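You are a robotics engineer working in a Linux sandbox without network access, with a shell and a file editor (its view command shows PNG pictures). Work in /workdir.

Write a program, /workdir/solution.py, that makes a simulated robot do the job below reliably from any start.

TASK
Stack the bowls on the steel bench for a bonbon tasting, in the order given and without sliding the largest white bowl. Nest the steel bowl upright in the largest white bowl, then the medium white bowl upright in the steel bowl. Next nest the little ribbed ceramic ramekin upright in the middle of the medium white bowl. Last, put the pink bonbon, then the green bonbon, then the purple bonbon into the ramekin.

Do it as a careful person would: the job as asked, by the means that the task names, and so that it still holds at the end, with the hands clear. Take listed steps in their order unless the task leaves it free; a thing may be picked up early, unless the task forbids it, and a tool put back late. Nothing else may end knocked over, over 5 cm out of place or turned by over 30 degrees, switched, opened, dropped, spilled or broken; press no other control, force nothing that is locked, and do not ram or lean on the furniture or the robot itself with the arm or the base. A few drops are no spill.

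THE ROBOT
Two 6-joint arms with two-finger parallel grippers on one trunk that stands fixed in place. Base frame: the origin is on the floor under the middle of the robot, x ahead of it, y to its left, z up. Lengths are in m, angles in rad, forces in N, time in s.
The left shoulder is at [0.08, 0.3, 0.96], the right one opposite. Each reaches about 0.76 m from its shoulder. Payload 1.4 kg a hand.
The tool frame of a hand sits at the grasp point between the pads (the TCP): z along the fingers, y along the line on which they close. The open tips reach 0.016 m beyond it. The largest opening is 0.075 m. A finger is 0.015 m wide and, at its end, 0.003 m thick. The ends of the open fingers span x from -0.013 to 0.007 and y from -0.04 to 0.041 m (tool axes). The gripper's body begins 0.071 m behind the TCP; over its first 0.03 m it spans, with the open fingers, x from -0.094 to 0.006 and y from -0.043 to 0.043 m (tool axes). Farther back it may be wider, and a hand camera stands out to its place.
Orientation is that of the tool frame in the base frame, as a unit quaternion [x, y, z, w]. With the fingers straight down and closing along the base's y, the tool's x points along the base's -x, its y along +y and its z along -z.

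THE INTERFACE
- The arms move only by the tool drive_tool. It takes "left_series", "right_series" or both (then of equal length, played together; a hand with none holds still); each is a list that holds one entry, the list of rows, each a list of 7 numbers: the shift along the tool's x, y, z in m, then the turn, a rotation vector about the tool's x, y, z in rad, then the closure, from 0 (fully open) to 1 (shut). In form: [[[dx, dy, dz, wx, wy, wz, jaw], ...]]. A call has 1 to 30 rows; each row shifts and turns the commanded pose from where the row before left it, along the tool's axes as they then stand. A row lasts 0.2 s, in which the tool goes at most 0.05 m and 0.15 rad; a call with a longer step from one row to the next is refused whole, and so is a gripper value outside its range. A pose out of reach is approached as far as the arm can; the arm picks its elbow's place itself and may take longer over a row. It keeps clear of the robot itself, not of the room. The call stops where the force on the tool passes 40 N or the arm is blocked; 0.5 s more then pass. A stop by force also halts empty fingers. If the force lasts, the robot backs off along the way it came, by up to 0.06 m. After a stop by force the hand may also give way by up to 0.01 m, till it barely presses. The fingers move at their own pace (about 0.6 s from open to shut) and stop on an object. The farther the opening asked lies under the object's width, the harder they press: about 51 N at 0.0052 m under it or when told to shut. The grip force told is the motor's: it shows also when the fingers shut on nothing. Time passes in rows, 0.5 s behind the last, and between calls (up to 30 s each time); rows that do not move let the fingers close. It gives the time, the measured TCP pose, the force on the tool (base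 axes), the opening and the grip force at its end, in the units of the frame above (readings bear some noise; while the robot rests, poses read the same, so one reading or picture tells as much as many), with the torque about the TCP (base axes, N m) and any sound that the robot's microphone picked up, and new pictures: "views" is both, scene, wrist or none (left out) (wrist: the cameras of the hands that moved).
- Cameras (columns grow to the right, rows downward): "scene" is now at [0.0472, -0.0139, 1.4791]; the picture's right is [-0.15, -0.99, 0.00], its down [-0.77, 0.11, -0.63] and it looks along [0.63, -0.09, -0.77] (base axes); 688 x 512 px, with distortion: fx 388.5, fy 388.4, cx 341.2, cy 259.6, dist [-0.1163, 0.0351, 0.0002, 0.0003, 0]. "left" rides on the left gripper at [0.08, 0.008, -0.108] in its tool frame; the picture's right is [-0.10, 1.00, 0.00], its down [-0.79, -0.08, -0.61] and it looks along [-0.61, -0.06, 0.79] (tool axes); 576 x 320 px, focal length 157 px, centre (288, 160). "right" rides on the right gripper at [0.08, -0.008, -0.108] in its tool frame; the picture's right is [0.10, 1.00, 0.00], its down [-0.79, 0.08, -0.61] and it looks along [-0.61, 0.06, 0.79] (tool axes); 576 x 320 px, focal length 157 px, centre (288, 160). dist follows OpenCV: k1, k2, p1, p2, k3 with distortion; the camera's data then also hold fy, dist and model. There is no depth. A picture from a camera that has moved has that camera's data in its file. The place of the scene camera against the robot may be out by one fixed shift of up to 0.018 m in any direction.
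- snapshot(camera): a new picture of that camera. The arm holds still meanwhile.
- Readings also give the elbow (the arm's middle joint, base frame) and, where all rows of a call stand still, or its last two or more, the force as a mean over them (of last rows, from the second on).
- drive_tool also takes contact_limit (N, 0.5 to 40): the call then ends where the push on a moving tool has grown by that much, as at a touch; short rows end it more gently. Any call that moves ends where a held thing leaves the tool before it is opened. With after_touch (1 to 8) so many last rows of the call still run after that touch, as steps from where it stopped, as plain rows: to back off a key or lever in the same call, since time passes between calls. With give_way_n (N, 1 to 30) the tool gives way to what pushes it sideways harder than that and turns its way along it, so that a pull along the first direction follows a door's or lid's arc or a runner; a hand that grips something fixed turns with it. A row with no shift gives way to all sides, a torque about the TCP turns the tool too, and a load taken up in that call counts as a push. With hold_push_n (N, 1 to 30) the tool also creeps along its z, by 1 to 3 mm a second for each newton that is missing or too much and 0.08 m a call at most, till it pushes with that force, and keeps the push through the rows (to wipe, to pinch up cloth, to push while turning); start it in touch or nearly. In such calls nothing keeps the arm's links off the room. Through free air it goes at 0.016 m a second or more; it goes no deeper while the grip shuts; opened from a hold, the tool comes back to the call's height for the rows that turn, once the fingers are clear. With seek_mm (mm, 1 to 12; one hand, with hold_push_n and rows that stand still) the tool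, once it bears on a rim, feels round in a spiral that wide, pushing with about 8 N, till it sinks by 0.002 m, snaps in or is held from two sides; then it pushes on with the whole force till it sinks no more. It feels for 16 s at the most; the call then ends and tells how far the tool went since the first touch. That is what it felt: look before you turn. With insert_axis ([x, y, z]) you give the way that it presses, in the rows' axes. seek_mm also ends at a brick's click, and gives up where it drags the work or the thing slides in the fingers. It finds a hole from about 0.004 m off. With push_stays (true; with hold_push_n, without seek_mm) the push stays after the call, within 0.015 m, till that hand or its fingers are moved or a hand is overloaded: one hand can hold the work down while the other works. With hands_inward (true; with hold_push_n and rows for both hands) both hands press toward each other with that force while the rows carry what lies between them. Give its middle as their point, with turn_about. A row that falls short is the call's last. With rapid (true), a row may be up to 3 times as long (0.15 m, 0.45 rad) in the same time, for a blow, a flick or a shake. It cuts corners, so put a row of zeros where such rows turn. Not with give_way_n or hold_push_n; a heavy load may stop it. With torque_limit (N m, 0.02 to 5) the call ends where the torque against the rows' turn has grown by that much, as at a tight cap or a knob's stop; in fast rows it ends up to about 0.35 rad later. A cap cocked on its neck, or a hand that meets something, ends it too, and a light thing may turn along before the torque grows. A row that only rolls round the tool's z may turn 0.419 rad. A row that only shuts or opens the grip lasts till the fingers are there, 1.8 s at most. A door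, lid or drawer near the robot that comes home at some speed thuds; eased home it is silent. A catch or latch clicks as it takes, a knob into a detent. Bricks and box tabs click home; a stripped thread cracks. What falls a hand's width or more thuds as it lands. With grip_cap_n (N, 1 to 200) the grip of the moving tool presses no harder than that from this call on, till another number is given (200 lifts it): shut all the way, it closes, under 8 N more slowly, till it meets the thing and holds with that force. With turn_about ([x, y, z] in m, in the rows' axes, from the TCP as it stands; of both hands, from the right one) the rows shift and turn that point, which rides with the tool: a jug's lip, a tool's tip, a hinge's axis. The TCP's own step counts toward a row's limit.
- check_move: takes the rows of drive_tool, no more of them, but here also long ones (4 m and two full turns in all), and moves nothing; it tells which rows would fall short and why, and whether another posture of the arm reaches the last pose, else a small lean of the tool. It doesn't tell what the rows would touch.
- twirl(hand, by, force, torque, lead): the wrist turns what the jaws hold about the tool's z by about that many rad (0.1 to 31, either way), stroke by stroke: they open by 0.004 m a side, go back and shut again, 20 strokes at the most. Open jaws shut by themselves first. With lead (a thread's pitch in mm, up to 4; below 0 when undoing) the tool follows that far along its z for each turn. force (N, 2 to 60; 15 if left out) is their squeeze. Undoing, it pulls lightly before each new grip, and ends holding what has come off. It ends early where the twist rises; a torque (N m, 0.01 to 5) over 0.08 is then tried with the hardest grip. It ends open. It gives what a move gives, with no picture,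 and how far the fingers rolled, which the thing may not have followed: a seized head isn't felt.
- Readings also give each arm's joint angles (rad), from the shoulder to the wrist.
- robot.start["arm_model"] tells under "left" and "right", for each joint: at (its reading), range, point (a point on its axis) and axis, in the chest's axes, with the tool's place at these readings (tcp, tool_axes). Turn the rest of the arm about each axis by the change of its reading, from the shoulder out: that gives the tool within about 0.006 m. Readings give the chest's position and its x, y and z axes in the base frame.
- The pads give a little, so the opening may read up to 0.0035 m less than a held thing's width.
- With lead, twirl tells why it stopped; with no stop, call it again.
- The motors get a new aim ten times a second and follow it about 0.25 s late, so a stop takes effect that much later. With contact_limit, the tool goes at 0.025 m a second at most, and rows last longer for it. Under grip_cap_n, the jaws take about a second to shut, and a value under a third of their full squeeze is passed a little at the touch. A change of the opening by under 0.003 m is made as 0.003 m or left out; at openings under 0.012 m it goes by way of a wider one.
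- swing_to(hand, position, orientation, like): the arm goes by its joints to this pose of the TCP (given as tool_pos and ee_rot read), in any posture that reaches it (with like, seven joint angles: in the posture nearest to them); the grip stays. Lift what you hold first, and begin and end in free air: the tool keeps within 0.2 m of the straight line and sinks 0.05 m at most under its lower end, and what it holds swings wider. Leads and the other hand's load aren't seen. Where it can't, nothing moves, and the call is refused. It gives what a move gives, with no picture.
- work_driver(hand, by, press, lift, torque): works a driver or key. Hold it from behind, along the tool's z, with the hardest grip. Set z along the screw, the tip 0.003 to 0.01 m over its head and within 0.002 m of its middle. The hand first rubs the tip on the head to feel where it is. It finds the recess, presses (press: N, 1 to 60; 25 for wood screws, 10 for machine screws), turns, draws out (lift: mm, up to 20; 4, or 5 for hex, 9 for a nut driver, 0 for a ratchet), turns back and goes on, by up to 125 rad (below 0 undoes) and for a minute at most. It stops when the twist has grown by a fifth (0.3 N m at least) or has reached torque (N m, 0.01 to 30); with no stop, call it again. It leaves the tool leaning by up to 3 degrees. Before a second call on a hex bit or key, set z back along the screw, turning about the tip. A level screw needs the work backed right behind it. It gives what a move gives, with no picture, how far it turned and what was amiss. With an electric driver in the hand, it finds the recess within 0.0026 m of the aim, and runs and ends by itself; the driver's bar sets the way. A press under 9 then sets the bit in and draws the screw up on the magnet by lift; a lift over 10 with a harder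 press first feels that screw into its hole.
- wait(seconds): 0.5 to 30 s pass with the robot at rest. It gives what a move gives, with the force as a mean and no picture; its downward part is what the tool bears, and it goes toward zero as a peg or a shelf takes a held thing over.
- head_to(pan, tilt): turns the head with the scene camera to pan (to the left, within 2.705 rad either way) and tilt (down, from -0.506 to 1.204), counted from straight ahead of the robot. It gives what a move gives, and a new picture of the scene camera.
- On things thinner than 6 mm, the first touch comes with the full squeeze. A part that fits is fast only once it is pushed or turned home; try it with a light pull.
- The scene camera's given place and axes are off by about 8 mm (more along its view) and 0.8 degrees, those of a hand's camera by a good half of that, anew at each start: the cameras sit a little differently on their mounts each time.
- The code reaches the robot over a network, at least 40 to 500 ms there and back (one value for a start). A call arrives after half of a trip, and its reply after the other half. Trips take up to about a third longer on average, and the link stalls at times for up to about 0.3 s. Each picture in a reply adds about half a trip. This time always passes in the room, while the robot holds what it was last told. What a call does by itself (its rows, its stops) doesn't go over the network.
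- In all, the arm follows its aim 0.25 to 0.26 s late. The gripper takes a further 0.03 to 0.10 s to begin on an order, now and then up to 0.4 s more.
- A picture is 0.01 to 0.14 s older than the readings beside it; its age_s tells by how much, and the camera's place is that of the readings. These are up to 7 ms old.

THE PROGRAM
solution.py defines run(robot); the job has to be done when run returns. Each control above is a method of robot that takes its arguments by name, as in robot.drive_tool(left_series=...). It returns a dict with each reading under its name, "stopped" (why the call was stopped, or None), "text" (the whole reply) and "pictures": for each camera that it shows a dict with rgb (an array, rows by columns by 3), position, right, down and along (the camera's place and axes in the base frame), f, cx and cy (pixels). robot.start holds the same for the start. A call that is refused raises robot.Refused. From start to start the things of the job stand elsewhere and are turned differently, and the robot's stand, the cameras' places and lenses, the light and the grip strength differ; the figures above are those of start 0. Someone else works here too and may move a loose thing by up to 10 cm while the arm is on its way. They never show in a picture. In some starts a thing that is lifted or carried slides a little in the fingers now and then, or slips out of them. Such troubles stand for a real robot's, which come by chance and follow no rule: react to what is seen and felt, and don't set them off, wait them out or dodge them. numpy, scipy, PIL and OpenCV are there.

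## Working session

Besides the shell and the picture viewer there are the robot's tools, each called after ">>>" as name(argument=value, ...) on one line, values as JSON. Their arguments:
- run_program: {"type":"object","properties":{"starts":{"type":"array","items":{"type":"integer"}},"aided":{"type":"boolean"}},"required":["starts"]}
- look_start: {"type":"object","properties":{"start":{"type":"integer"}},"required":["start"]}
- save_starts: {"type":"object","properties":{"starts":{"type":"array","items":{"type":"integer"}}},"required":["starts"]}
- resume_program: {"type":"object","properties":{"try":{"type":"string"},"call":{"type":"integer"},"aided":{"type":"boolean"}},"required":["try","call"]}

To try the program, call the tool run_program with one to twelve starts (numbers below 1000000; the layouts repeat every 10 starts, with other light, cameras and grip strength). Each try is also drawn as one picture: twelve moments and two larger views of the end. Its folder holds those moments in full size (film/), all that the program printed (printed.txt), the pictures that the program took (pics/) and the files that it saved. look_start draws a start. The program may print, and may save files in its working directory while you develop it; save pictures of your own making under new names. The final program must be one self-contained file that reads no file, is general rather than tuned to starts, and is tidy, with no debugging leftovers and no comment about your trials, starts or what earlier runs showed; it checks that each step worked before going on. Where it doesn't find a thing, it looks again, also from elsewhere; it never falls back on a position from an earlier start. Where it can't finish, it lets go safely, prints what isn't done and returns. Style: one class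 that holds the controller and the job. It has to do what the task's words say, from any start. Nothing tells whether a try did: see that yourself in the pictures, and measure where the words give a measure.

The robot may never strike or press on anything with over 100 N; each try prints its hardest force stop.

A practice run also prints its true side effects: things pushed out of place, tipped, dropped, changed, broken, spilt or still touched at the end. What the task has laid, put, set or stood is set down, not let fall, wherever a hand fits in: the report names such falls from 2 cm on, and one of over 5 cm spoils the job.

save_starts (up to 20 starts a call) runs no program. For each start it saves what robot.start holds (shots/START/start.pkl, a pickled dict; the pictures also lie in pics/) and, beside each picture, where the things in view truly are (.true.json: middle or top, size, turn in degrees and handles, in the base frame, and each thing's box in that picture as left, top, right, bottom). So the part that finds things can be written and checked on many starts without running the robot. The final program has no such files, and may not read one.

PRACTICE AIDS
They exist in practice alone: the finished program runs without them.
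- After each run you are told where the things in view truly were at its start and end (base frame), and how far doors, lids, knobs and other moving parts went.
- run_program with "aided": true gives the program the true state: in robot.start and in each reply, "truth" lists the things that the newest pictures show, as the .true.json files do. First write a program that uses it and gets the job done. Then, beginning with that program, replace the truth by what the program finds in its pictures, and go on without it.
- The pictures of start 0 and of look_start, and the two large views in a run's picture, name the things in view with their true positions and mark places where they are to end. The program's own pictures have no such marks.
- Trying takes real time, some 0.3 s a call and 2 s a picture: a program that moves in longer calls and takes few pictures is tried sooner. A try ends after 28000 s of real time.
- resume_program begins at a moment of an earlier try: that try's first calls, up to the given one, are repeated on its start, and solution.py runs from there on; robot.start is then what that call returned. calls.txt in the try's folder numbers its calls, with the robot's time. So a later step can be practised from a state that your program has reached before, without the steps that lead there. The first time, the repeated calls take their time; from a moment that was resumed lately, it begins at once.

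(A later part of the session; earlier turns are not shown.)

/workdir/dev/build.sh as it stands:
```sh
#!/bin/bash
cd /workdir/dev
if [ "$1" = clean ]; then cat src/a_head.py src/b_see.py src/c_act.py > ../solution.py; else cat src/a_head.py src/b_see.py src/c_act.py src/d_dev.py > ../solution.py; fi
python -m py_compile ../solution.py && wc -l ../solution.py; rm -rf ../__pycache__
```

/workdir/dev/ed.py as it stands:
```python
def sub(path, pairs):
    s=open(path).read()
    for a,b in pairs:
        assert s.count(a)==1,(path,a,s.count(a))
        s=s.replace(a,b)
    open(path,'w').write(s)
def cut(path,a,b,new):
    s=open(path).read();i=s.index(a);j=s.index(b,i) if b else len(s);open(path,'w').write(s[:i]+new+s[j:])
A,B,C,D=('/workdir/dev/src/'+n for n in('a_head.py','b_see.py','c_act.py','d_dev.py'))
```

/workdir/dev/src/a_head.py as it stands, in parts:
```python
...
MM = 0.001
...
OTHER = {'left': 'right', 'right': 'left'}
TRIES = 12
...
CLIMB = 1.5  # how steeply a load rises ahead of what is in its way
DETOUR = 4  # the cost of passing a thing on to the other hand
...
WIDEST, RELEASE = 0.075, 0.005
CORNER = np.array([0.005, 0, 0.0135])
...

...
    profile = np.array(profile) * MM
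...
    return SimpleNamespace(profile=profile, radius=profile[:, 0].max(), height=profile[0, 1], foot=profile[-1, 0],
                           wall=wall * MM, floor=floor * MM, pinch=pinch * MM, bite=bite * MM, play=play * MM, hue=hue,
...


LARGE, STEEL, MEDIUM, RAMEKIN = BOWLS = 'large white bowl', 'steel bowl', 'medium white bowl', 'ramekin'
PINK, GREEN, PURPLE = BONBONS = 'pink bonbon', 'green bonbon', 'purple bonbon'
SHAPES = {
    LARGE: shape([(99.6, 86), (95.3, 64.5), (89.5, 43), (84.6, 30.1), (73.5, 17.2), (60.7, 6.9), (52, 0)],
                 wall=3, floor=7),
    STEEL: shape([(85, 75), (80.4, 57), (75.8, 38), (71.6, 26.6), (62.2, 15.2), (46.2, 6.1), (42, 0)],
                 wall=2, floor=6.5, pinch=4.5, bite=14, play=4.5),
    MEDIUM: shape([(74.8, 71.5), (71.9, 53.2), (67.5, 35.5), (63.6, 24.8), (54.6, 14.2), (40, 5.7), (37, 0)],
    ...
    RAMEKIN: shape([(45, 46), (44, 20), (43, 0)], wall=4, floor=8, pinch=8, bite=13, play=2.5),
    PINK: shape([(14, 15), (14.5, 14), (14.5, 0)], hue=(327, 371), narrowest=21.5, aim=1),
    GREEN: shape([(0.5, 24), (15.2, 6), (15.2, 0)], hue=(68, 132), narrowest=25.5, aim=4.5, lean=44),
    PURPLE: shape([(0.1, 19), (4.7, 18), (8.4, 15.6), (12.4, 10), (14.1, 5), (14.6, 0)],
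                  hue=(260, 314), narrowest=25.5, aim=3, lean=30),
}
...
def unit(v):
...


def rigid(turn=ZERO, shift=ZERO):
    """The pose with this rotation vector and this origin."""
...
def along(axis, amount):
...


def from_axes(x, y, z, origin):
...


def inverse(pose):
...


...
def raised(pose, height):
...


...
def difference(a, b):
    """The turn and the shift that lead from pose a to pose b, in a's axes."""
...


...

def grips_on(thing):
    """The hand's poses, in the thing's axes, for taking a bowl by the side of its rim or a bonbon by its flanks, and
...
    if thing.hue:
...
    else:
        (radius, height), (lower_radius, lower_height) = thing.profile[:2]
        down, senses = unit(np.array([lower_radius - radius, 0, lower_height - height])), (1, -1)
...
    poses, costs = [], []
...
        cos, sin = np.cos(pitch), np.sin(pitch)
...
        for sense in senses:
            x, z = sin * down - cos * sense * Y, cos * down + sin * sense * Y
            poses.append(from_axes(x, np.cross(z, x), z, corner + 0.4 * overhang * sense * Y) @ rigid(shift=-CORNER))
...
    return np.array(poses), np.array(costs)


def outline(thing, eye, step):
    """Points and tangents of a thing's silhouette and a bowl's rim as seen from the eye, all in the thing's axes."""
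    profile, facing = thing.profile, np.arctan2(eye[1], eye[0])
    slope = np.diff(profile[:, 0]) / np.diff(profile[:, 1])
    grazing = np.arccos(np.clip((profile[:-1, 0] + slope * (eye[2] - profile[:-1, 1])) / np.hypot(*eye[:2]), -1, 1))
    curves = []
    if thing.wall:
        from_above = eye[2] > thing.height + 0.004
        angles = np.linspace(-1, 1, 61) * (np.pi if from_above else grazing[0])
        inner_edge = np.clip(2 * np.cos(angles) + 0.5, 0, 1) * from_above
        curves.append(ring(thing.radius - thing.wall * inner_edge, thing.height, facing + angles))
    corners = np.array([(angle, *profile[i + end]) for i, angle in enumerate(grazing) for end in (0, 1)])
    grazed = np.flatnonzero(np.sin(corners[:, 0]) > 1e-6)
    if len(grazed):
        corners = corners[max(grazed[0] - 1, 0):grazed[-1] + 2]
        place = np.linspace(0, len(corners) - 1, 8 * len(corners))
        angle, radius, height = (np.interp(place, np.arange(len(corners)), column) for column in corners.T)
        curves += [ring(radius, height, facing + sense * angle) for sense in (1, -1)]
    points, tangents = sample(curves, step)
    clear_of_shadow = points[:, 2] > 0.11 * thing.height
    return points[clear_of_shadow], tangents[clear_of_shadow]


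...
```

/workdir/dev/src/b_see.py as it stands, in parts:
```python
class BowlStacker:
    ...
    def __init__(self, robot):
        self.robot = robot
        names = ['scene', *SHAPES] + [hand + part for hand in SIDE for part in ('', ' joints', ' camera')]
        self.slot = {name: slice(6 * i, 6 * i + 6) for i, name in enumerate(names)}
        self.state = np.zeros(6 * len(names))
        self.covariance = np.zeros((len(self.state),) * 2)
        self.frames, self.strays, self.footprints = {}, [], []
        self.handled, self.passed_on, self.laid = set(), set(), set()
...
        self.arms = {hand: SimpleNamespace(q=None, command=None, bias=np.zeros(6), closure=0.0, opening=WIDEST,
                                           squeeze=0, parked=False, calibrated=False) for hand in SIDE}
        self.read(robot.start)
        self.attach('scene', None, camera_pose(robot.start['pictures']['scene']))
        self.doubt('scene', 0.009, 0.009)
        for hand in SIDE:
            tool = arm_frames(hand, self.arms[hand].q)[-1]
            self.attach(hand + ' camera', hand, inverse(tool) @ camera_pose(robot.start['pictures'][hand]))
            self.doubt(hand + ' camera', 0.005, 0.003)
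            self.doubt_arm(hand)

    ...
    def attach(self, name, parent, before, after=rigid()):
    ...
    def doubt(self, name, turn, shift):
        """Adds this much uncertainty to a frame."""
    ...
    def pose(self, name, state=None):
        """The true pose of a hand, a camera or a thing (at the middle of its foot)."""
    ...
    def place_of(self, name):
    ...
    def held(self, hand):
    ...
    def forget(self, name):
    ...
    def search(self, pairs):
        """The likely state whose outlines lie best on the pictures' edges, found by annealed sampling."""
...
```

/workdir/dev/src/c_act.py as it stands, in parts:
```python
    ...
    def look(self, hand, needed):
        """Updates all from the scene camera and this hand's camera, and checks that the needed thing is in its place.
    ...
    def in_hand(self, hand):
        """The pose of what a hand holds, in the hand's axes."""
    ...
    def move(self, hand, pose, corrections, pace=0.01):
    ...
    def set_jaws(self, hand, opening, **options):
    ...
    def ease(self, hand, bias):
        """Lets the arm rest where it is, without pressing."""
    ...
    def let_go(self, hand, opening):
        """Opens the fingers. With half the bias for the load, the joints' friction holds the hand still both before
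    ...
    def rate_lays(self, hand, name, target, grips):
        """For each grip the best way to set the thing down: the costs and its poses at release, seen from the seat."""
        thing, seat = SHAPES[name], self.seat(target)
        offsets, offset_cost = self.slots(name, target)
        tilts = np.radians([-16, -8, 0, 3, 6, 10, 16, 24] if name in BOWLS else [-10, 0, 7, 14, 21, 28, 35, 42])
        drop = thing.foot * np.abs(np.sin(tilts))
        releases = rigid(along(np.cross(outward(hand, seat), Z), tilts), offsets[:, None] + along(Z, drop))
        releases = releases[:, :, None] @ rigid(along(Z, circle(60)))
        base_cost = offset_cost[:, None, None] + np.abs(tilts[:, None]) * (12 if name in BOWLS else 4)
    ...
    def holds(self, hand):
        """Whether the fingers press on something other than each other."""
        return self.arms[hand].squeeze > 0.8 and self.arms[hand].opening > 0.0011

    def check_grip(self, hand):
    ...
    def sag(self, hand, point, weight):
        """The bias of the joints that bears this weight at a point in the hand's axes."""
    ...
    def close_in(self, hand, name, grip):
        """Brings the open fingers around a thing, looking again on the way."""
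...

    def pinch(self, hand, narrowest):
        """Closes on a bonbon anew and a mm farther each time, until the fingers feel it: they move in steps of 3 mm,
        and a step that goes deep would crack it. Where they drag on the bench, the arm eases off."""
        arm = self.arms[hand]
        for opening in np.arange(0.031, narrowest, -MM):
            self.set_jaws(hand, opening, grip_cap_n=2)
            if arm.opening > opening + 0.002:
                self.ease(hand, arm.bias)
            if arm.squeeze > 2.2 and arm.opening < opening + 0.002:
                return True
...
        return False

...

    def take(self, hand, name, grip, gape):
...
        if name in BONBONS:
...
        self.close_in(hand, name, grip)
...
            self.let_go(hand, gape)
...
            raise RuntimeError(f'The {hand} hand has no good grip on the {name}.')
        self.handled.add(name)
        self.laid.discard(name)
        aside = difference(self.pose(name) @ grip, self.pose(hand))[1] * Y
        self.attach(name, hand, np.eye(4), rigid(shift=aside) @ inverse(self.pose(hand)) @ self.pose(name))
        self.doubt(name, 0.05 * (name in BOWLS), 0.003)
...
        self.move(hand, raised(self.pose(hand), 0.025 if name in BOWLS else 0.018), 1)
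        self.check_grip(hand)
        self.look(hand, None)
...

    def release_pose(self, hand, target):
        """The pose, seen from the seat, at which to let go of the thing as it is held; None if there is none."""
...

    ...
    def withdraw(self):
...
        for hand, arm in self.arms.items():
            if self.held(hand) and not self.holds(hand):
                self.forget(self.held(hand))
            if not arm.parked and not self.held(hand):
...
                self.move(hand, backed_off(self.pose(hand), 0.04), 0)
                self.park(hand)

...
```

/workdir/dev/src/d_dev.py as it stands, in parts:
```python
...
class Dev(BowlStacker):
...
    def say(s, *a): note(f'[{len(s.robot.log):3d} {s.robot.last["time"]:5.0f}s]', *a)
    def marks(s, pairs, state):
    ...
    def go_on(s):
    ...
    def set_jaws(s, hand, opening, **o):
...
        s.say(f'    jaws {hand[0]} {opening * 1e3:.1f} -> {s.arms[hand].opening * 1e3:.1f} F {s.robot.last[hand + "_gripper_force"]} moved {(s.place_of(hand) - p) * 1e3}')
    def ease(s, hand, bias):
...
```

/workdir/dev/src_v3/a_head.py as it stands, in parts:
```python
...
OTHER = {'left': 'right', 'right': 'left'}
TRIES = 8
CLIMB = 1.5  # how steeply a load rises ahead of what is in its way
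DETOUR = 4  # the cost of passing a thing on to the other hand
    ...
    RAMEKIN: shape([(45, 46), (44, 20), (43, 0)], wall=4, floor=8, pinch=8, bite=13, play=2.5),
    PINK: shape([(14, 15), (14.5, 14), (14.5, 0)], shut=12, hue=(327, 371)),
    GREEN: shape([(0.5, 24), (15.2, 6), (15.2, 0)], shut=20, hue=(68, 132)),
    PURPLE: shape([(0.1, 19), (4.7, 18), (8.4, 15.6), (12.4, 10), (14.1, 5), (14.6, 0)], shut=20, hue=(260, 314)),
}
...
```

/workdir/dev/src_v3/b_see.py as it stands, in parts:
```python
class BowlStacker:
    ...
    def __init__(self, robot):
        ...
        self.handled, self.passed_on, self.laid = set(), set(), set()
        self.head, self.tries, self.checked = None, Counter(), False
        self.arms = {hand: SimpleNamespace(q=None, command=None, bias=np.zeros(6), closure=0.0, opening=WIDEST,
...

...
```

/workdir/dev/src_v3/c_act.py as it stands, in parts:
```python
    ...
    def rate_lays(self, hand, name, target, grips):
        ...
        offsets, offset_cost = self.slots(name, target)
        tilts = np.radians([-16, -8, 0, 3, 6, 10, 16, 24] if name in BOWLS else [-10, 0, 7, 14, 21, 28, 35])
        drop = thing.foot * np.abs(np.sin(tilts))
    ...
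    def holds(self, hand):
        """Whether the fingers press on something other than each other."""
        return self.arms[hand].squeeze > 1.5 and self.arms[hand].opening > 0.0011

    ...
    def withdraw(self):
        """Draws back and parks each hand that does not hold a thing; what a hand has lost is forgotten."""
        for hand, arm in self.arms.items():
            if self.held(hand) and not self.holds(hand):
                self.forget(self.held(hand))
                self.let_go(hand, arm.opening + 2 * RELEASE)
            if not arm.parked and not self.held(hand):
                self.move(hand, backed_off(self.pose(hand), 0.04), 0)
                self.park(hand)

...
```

```bash
cd /workdir/runs; for s in 23 22 29; do echo S$s; grep -h "SER\|ERR\|Error" 022_start$s/dev.txt | sed 's/SER //; s/ \([0-9][0-9]\):\([0-9][0-9]\)\.\([0-9]\)\// \1:\2\3\//g' | cut -c1-260 ; done
```

```text
S23
pin 32 0.7 -1.3 [ 28:280/1.4! 27:272/4.8 | 31:300/0.1 28:276/2.5 | 30:288/0.6 29:280/1.1 28:276/2.7 | 31:296/0.0 30:288/0.4 29:280/1.9 28:276/2.6 | 31:296/0.0 28:272/4.2 ] 27.2/4.2 mv -1 13
pin 41 1.1 -1.2 [ 31:292/0.0 28:280/1.7 27:276/2.7 | 31:296/0.1 30:288/0.2 28:280/2.3 | 29:284/1.2 28:280/2.3 | 28:280/2.4 | 28:280/2.8 ] 28.0/2.3 mv -2 11
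pin 32 0.2 -0.8 [ 31:288/0.0 28:272/1.6 27:268/3.0 | 28:272/2.4 | 27:272/1.4 26:264/4.5 |! 27:256/6.9 | 31:296/0.0 30:288/0.1 28:272/1.1 27:268/3.8 ] 26.8/3.2 mv -2 18
gre 32 -0.3 -0.7 [ 31:300/0.1 28:288/2.2 27:276/4.0 | 29:288/1.0 28:284/2.4 | 29:288/1.2 28:284/2.0 27:280/3.3 | 30:332/1.2 28:284/1.6 27:272/4.6 | 28:264/5.9 ] 26.4/5.3 mv 2 12
gre 41 0.1 -1.3 [ 29:292/1.4 28:288/2.7 | 30:292/2.5 | 28:280/2.8 |! 28:280/2.5 | 31:300/0.1 28:284/1.9 27:268/1.8 26:252/1.1 25:248/3.0 ] 24.8/2.4 mv 7 13
gre 32 1.9 -0.4 [ 30:288/0.0 27:272/2.9 | 27:272/2.0 26:268/2.5 | 28:280/1.1 27:272/2.1 26:268/3.0 | 28:276/1.6! 27:272/2.3 | 27:276/1.7 26:264/5.1 ] 26.4/4.9 mv 2 16
gre 41 -0.5 -0.9 [ 29:292/2.0 28:284/2.4 | 31:296/0.0 29:288/1.5 28:284/3.2 | 28:280/2.9 | 28:284/2.0 27:276/2.3 | 27:272/2.0 26:264/1.8 25:256/2.7 ] 25.6/2.4 mv 8 16
pur 26 -0.7 1.7 [ 31:404/2.2 30:364/1.6 29:280/4.6 | 30:288/0.5 29:280/1.8 28:276/3.2 | 31:296/0.1 30:288/0.8 29:280/2.0 28:276/3.5 | 30:288/0.5 29:280/2.1 28:280/3.8 | 30:288/0.3 28:276/3.4 ] 27.6/3.4 mv 0 14
pur 32 0.0 0.7 [ 28:272/2.9 | 28:280/1.0 27:276/2.3 | 28:284/1.4 27:272/4.0 | 28:280/1.8 27:272/2.7 | 26:256/2.0 25:248/2.3 ] 24.4/0.0 mv -6 0
pur 26 -0.1 1.9 [ 29:288/1.3 28:280/4.7 | 28:276/3.4 | 29:280/3.0 | 29:284/1.6 28:280/3.5 |! 28:280/3.8 ] 28.0/3.9 mv 0 17
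S22
pin 32 2.1 0.2 [ 31:403/1.8 28:281/2.9 | 31:300/0.0 29:284/1.8 28:281/2.8 | 31:300/0.0 28:277/3.0 | 31:297/0.1 28:281/1.3 27:277/2.3 | 31:297/0.2 28:281/1.3 27:277/3.1 ] 27.7/2.5 mv 1 13
pin 41 0.3 0.5 [ 28:271/2.2 27:267/2.7 | 27:274/1.5 26:267/2.7 | 31:297/0.1 27:271/1.7 26:267/3.6 | 27:271/2.2 26:267/3.0 | 27:271/1.8 26:267/3.0 ] 26.7/2.8 mv 0 16
pin 32 0.9 1.0 [ 31:294/0.2 28:277/2.4 | 30:287/0.1 29:281/1.4 28:281/1.0 27:274/1.8 26:271/2.4 | 27:274/1.6 26:271/2.3 | 30:294/1.0! 27:271/1.7 26:261/5.4 | 31:300/0.2 28:274/1.1 27:267/2.6 ] 26.7/2.5 mv 1 15
gre 32 -0.9 0.1 [ 31:347/2.3 28:264/5.4 | 31:294/0.0 28:277/1.5 27:267/4.4 | 30:287/0.1 27:277/2.5 | 28:271/2.3 | 28:274/1.9 27:271/3.2 STOP ] 27.1/2.9 mv 1 8
gre 41 2.0 -0.3 [! 28:264/8.9 | 28:284/13.4 | 28:274/8.7 | 28:274/2.9 | 29:281/1.6 28:277/3.9 ] 27.7/2.9 mv 2 14
gre 32 -1.0 0.2 [ 30:287/0.1 28:274/2.0! 27:271/2.7 | 31:300/0.1 28:274/2.1 27:271/2.9 | 31:300/0.0 28:274/1.7 27:267/3.0 | 31:297/0.0 30:287/0.1 28:271/1.4 27:274/1.7 26:261/4.0 | 27:267/2.0 26:257/4.8 ] 25.7/4.4 mv 3 17
gre 41 0.4 -0.6 [ 31:383/1.6 30:284/0.0 28:271/2.8 | 31:300/0.0 28:274/1.0 27:271/3.0 | 31:297/0.1 30:287/0.0 28:271/2.1 27:267/3.4 | 31:297/0.1 30:287/0.1 28:271/1.6 27:267/3.1 | 30:287/0.0 29:277/0.9 28:271/2.3 ] 27.1/1.9 mv 0 18
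pur 26 1.2 1.2 [ 31:294/0.6 28:264/4.6 | 28:281/1.8 27:271/4.4 | 31:297/0.1 30:287/0.1 27:277/2.8 | 31:297/0.1 29:287/1.0 28:274/3.0 | 28:271/3.6 ] 27.1/3.4 mv 4 23
pur 32 1.1 0.5 [! 27:271/2.8 | 31:300/0.0 27:267/3.3 | 26:254/2.3 | 26:257/1.5 25:244/4.6 | 25:251/2.5 STOP ] 25.1/2.7 mv 0 2
pur 26 1.0 1.3 [ 31:290/0.3 29:284/1.8 28:287/1.2 27:274/3.0 |! 28:281/1.9 27:274/2.0 26:271/3.6 | 29:284/1.0 28:277/2.6 | 30:287/0.0 29:281/1.4 28:274/3.0 | 30:287/0.0 29:281/1.0 28:274/2.3 ] 27.4/2.3 mv 3 19
pur 32 -0.5 0.4 [ 31:294/0.2 27:277/1.7 26:267/4.0 | 31:297/0.1 28:281/1.0 27:267/3.8 | 27:277/1.9 26:264/5.0 | 28:271/3.3 | 28:277/1.6 27:267/4.2 ] 26.7/3.9 mv 3 20
S29
pin 32 2.4 1.2 [ 29:293/1.9 28:288/3.1 |! 29:290/1.4 28:285/2.4 | 29:288/1.6 28:283/2.6 | 28:285/2.0 27:280/3.5 | 29:285/1.2 28:272/13.5 STOP ] 26.5/9.0 mv 0 1
pin 41 0.2 1.3 [! 27:270/2.2! 26:260/4.4 | 31:300/0.1 27:267/2.7 | 31:297/0.1 30:288/0.3 29:278/0.3 28:270/1.4 27:272/1.1 26:267/2.2 25:260/5.7 | 31:300/0.1 28:272/1.3 27:267/2.5 | 31:297/0.0 30:288/0.2 29:278/0.4 27:270/1.4 26:260/4.6 STOP ] 26.0/5.7 mv -0 9
pin 32 1.5 1.0 [ 31:290/0.0 28:280/1.5 27:272/3.0 | 27:275/1.4 26:267/10.7 | 28:267/0.0 mv 1 0
gre 47 0.4 -0.6 [ 28:285/2.0 27:275/4.9 | 27:270/10.5 | 30:288/0.8 28:278/3.8 | 30:290/1.0 29:283/2.0 28:280/3.7 | 31:300/0.0 30:290/1.1 29:285/2.6 ] 28.5/2.1 mv -0 14
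gre 47 0.9 -0.8 [ 31:295/0.5 28:280/3.7 | 28:285/2.3 | 28:288/1.5 27:275/4.6 | 29:288/1.0 28:283/2.3 | 28:285/1.6 27:275/5.4 ] 27.5/4.9 mv -0 14
gre 47 1.9 -0.5 [ 29:283/2.9 | 29:285/1.7 28:275/3.7 | 29:288/2.3 | 29:290/1.4 28:285/2.6 | 29:272/3.4 ] 27.2/0.0 mv -0 0
gre 47 -0.1 -0.4 [ 29:293/1.9 28:290/2.5 | 29:295/1.7 28:290/3.3 | 29:295/1.9 28:290/3.5 | 29:293/2.0 28:288/2.9 | 29:293/2.4 STOP ] 29.0/1.4 mv -3 2
pur 26 0.5 1.5 [ 31:295/2.3 | 28:288/1.8 27:272/4.0 | 28:278/2.6 | 31:297/0.0 29:283/1.8 28:278/2.8 | 31:297/0.1 29:283/2.3 ] 28.3/1.8 mv 2 17
pur 32 0.3 0.6 [ 31:293/0.0 29:285/1.0 28:238/26.0 | 31:295/0.0 30:285/0.1 29:275/0.0 28:265/0.2 25:240/2.8 | 31:300/0.1 mv 1 0
pur 26 0.8 1.5 [ 31:290/0.1 27:270/1.0 26:257/4.1 | 30:288/0.1 29:278/0.1 28:267/0.5 27:260/1.9 25:257/2.3 | 31:297/0.0 30:288/0.1 29:278/0.1 27:262/1.0 26:265/1.5 25:253/4.4 | 27:265/1.1 26:260/2.2 25:250/5.6 | 27:262/1.3 26:260/2.6 ] 25.7/2.2 mv -1 17
pur 32 0.3 0.4 [ 26:255/3.2 | 26:260/2.3 | 31:300/0.0 27:262/1.3 26:262/1.3 25:250/4.2 | 26:253/14.7 | 31:297/0.1 30:288/0.1 28:267/0.2 27:257/0.0 26:248/0.1 mv 0 0
```

```bash
cd /workdir/dev; cat > e1.py <<'EOF'
from ed import *
cut(A,"def shape(profile","LARGE, STEEL",'''def shape(profile, wall=0, floor=0, pinch=29, bite=0, play=0, hue=None, narrowest=0, aim=0, lean=90):
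    """A round thing, given in mm and degrees: its outer (radius, height) from the top down and the width at which the
    fingers take it. Of a bowl also its wall and floor, how deep it is taken and how far off the middle it may be
    nested. Of a bonbon its range of hues, the narrowest good grip, how far before its middle the fingers come down,
    and the lean beyond which they meet too little of its low flanks."""
    profile = np.array(profile) * MM
    gapes, weight = ((0.046, 0.037), 0.1) if hue else ((0.032, 0.018), 2.0)
    return SimpleNamespace(profile=profile, radius=profile[:, 0].max(), height=profile[0, 1], foot=profile[-1, 0],
                           wall=wall * MM, floor=floor * MM, pinch=pinch * MM, bite=bite * MM, play=play * MM, hue=hue,
                           narrowest=narrowest * MM, aim=aim * MM, lean=np.radians(lean), gapes=gapes, weight=weight)


''')
sub(A,[
("shut=12, hue=(327, 371))","hue=(327, 371), narrowest=21.5, aim=1)"),
("shut=20, hue=(68, 132))","hue=(68, 132), narrowest=25.5, aim=4.5, lean=44)"),
("(14.6, 0)], shut=20, hue=(260, 314))","(14.6, 0)],\n                  hue=(260, 314), narrowest=25.5, aim=3, lean=30)"),
("TRIES = 8\n","TRIES = 12\nAIMS = 0, 0.002, -0.002, 0, 0.0035, -0.0035  # how far the aim at a bonbon is moved ahead after each miss\n"),
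])
cut(A,"def grips_on(thing):","def outline(",'''def grips_on(thing):
    """The hand's poses, in the thing's axes, for taking a bowl by the side of its rim or a bonbon by its flanks, and
    their costs."""
    if thing.hue:
        down, corner, senses = -Z, 0.003 * Z - thing.aim * Y, (1,)
    else:
        (radius, height), (lower_radius, lower_height) = thing.profile[:2]
        down, senses = unit(np.array([lower_radius - radius, 0, lower_height - height])), (1, -1)
        corner = np.array([radius - thing.wall / 2, 0, height]) + thing.bite * down
    poses, costs = [], []
    for pitch in np.radians(np.arange(24 if thing.hue else 28, 65, 4)):
        cos, sin = np.cos(pitch), np.sin(pitch)
        overhang = thing.bite * sin / cos - min(thing.bite * cos / sin, 0.015 * cos)
        for sense in senses:
            x, z = sin * down - cos * sense * Y, cos * down + sin * sense * Y
            poses.append(from_axes(x, np.cross(z, x), z, corner + 0.4 * overhang * sense * Y) @ rigid(shift=-CORNER))
            costs.append((max(pitch - thing.lean, 0) / 0.09) ** 2)
    return np.array(poses), np.array(costs)


''')
sub(B,[("self.head, self.tries, self.checked = None, Counter(), False","self.head, self.tries, self.misses, self.checked = None, Counter(), Counter(), False")])
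cut(C,"    def pinch(self","    def release_pose",'''    def pinch(self, hand, narrowest):
        """Closes on a bonbon anew and a mm farther each time, until the fingers feel it: they move in steps of 3 mm,
        and a step that goes deep would crack it. Where they drag on the bench, the arm eases off."""
        arm = self.arms[hand]
        for opening in np.arange(0.031, narrowest, -MM):
            self.set_jaws(hand, opening, grip_cap_n=2)
            if arm.opening > opening + 0.002:
                self.ease(hand, arm.bias)
            if arm.squeeze > 2.2 and arm.opening < opening + 0.002:
                return True
            self.set_jaws(hand, opening + 0.005)
        return False

    def clamp(self, hand, width):
        """Shuts on a bowl's wall."""
        self.set_jaws(hand, 0)
        return self.holds(hand) and self.arms[hand].opening < width + 0.004

    def take(self, hand, name, grip, gape):
        """Picks a thing up, and checks that it has come along. After each miss a bonbon is aimed at differently, and
        a narrower grip will do, for it may lie on its side."""
        arm, thing, misses = self.arms[hand], SHAPES[name], self.misses[name]
        if name in BONBONS:
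            grip = rigid(shift=AIMS[misses % len(AIMS)] * unit(grip[:3, 2] * [1, 1, 0])) @ grip
        self.set_jaws(hand, gape, grip_cap_n=200)
        self.close_in(hand, name, grip)
        self.misses[name] += 1
        narrowest = max(thing.narrowest - 0.002 * max(misses - 1, 0), 0.0145)
        if not (self.clamp(hand, thing.pinch) if name in BOWLS else self.pinch(hand, narrowest)):
            self.let_go(hand, gape)
            self.doubt(name, 0, np.array([0.005, 0.005, 0]))
            raise RuntimeError(f'The {hand} hand has no good grip on the {name}.')
        self.handled.add(name)
        self.laid.discard(name)
        aside = difference(self.pose(name) @ grip, self.pose(hand))[1] * Y
        self.attach(name, hand, np.eye(4), rigid(shift=aside) @ inverse(self.pose(hand)) @ self.pose(name))
        self.doubt(name, 0.05 * (name in BOWLS), 0.003)
        arm.bias = arm.bias + self.sag(hand, self.in_hand(hand)[:3, 3], thing.weight)
        self.move(hand, raised(self.pose(hand), 0.025 if name in BOWLS else 0.018), 1)
        self.check_grip(hand)
        self.look(hand, None)
        self.misses[name] = misses

''')
sub(C,[
("self.arms[hand].squeeze > 1.5 and","self.arms[hand].squeeze > 0.8 and"),
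('''        """Draws back and parks each hand that does not hold a thing; what a hand has lost is forgotten."""
        for hand, arm in self.arms.items():
            if self.held(hand) and not self.holds(hand):
                self.forget(self.held(hand))
                self.let_go(hand, arm.opening + 2 * RELEASE)
            if not arm.parked and not self.held(hand):
                self.move''','''        """Opens, draws back and parks each hand that does not hold a thing; what a hand has lost is forgotten."""
        for hand, arm in self.arms.items():
            if self.held(hand) and not self.holds(hand):
                self.forget(self.held(hand))
            if not arm.parked and not self.held(hand):
                self.let_go(hand, arm.opening + RELEASE)
                self.move'''),
("[-10, 0, 7, 14, 21, 28, 35])","[-10, 0, 7, 14, 21, 28, 35, 42])"),
])
sub(D,[("p = s.place_of(hand); super().set_jaws(hand, opening, **o); s.say(f'    jaws","p = s.place_of(hand); super().set_jaws(hand, opening, **o)\n        if s.quiet and s.arms[hand].squeeze < 0.9: return\n        s.say(f'    jaws"),
("    nfit = 0; tag = ''\n","    nfit = 0; tag = ''; quiet = False\n    def pinch(s, hand, narrowest):\n        s.quiet = True\n        try: r = super().pinch(hand, narrowest)\n        finally: s.quiet = False\n        s.say(f'    PINCHED {r} {s.arms[hand].opening * 1e3:.1f} F {s.arms[hand].squeeze}'); return r\n"),
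])
sub('/workdir/dev/summ.py',[("re.search(r'jaws . (0.0|12.0|20.0) -> (\\S+) F (\\S+)',l)","re.search(r'(?:jaws .|PINCHED) (0.0|True|False)(?: ->)? (\\S+) F (\\S+)',l)")])
EOF
python e1.py; ./build.sh; cat t_plan.py | head -40
```

```text
1449 ../solution.py
from t_survey import *
def layout(i):
    T={}
    for j in range(i%10,40,10):
        for f in glob.glob(f'../shots/{j}/pics/*.true.json'):
            for o in json.load(open(f))['things']:
                if tname(o): T.setdefault(tname(o),o['centre'])
    return T
if __name__=='__main__':
  for i in map(int,sys.argv[1:]):
    s=pickle.load(open(f'../shots/{i}/start.pkl','rb'));T=layout(i)
    b=BowlStacker(SimpleNamespace(start=s));print('LAYOUT',i,' '.join(f'{k[:3]} {v[0]:.2f},{v[1]:.2f}' for k,v in T.items()))
    for n in T: b.stand(n,np.array(T[n]));b.footprints+=list(b.place_of(n)+ring(SHAPES[n].foot,0,circle(12)))
    for n,tg in STEPS.items():
        if n not in T: b.nest(n,tg,ZERO,0.001);continue
        while b.frames[n].parent!=tg:
            t=time.time()
            try: h,g,gape,goal=b.plan(n)
            except RuntimeError as e: print(e);b.nest(n,tg,ZERO,0.001);break
            t=time.time()-t
            P=b.pose(n)@g;ct=b.rate_takes(h,b.pose(n),g[None],gape)[0][0];b.attach(n,h,np.eye(4));c,r=b.rate_lays(h,n,goal,g[None]);r=r[0];Q=rigid(shift=b.seat(goal))@r@g
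            pit=lambda P:np.degrees(np.arccos(-P[2,2]))
            print(f' {n[:6]:6} {h:5} {goal if not isinstance(goal,str) else ""} take c{ct:.1f} pitch {pit(P):.0f} g{gape*1e3:.0f} | lay c{c[0]:.1f} pitch {pit(Q):.0f} tilt {np.degrees(np.arccos(min(r[2,2],1))):.0f} off {(r[:3,3]*1e3).round(0)} {t:.1f}s')
            if isinstance(goal,str): b.nest(n,tg,r[:3,3]*(n in BONBONS),0.001)
            else: b.stand(n,goal);b.passed_on.add(n)
```

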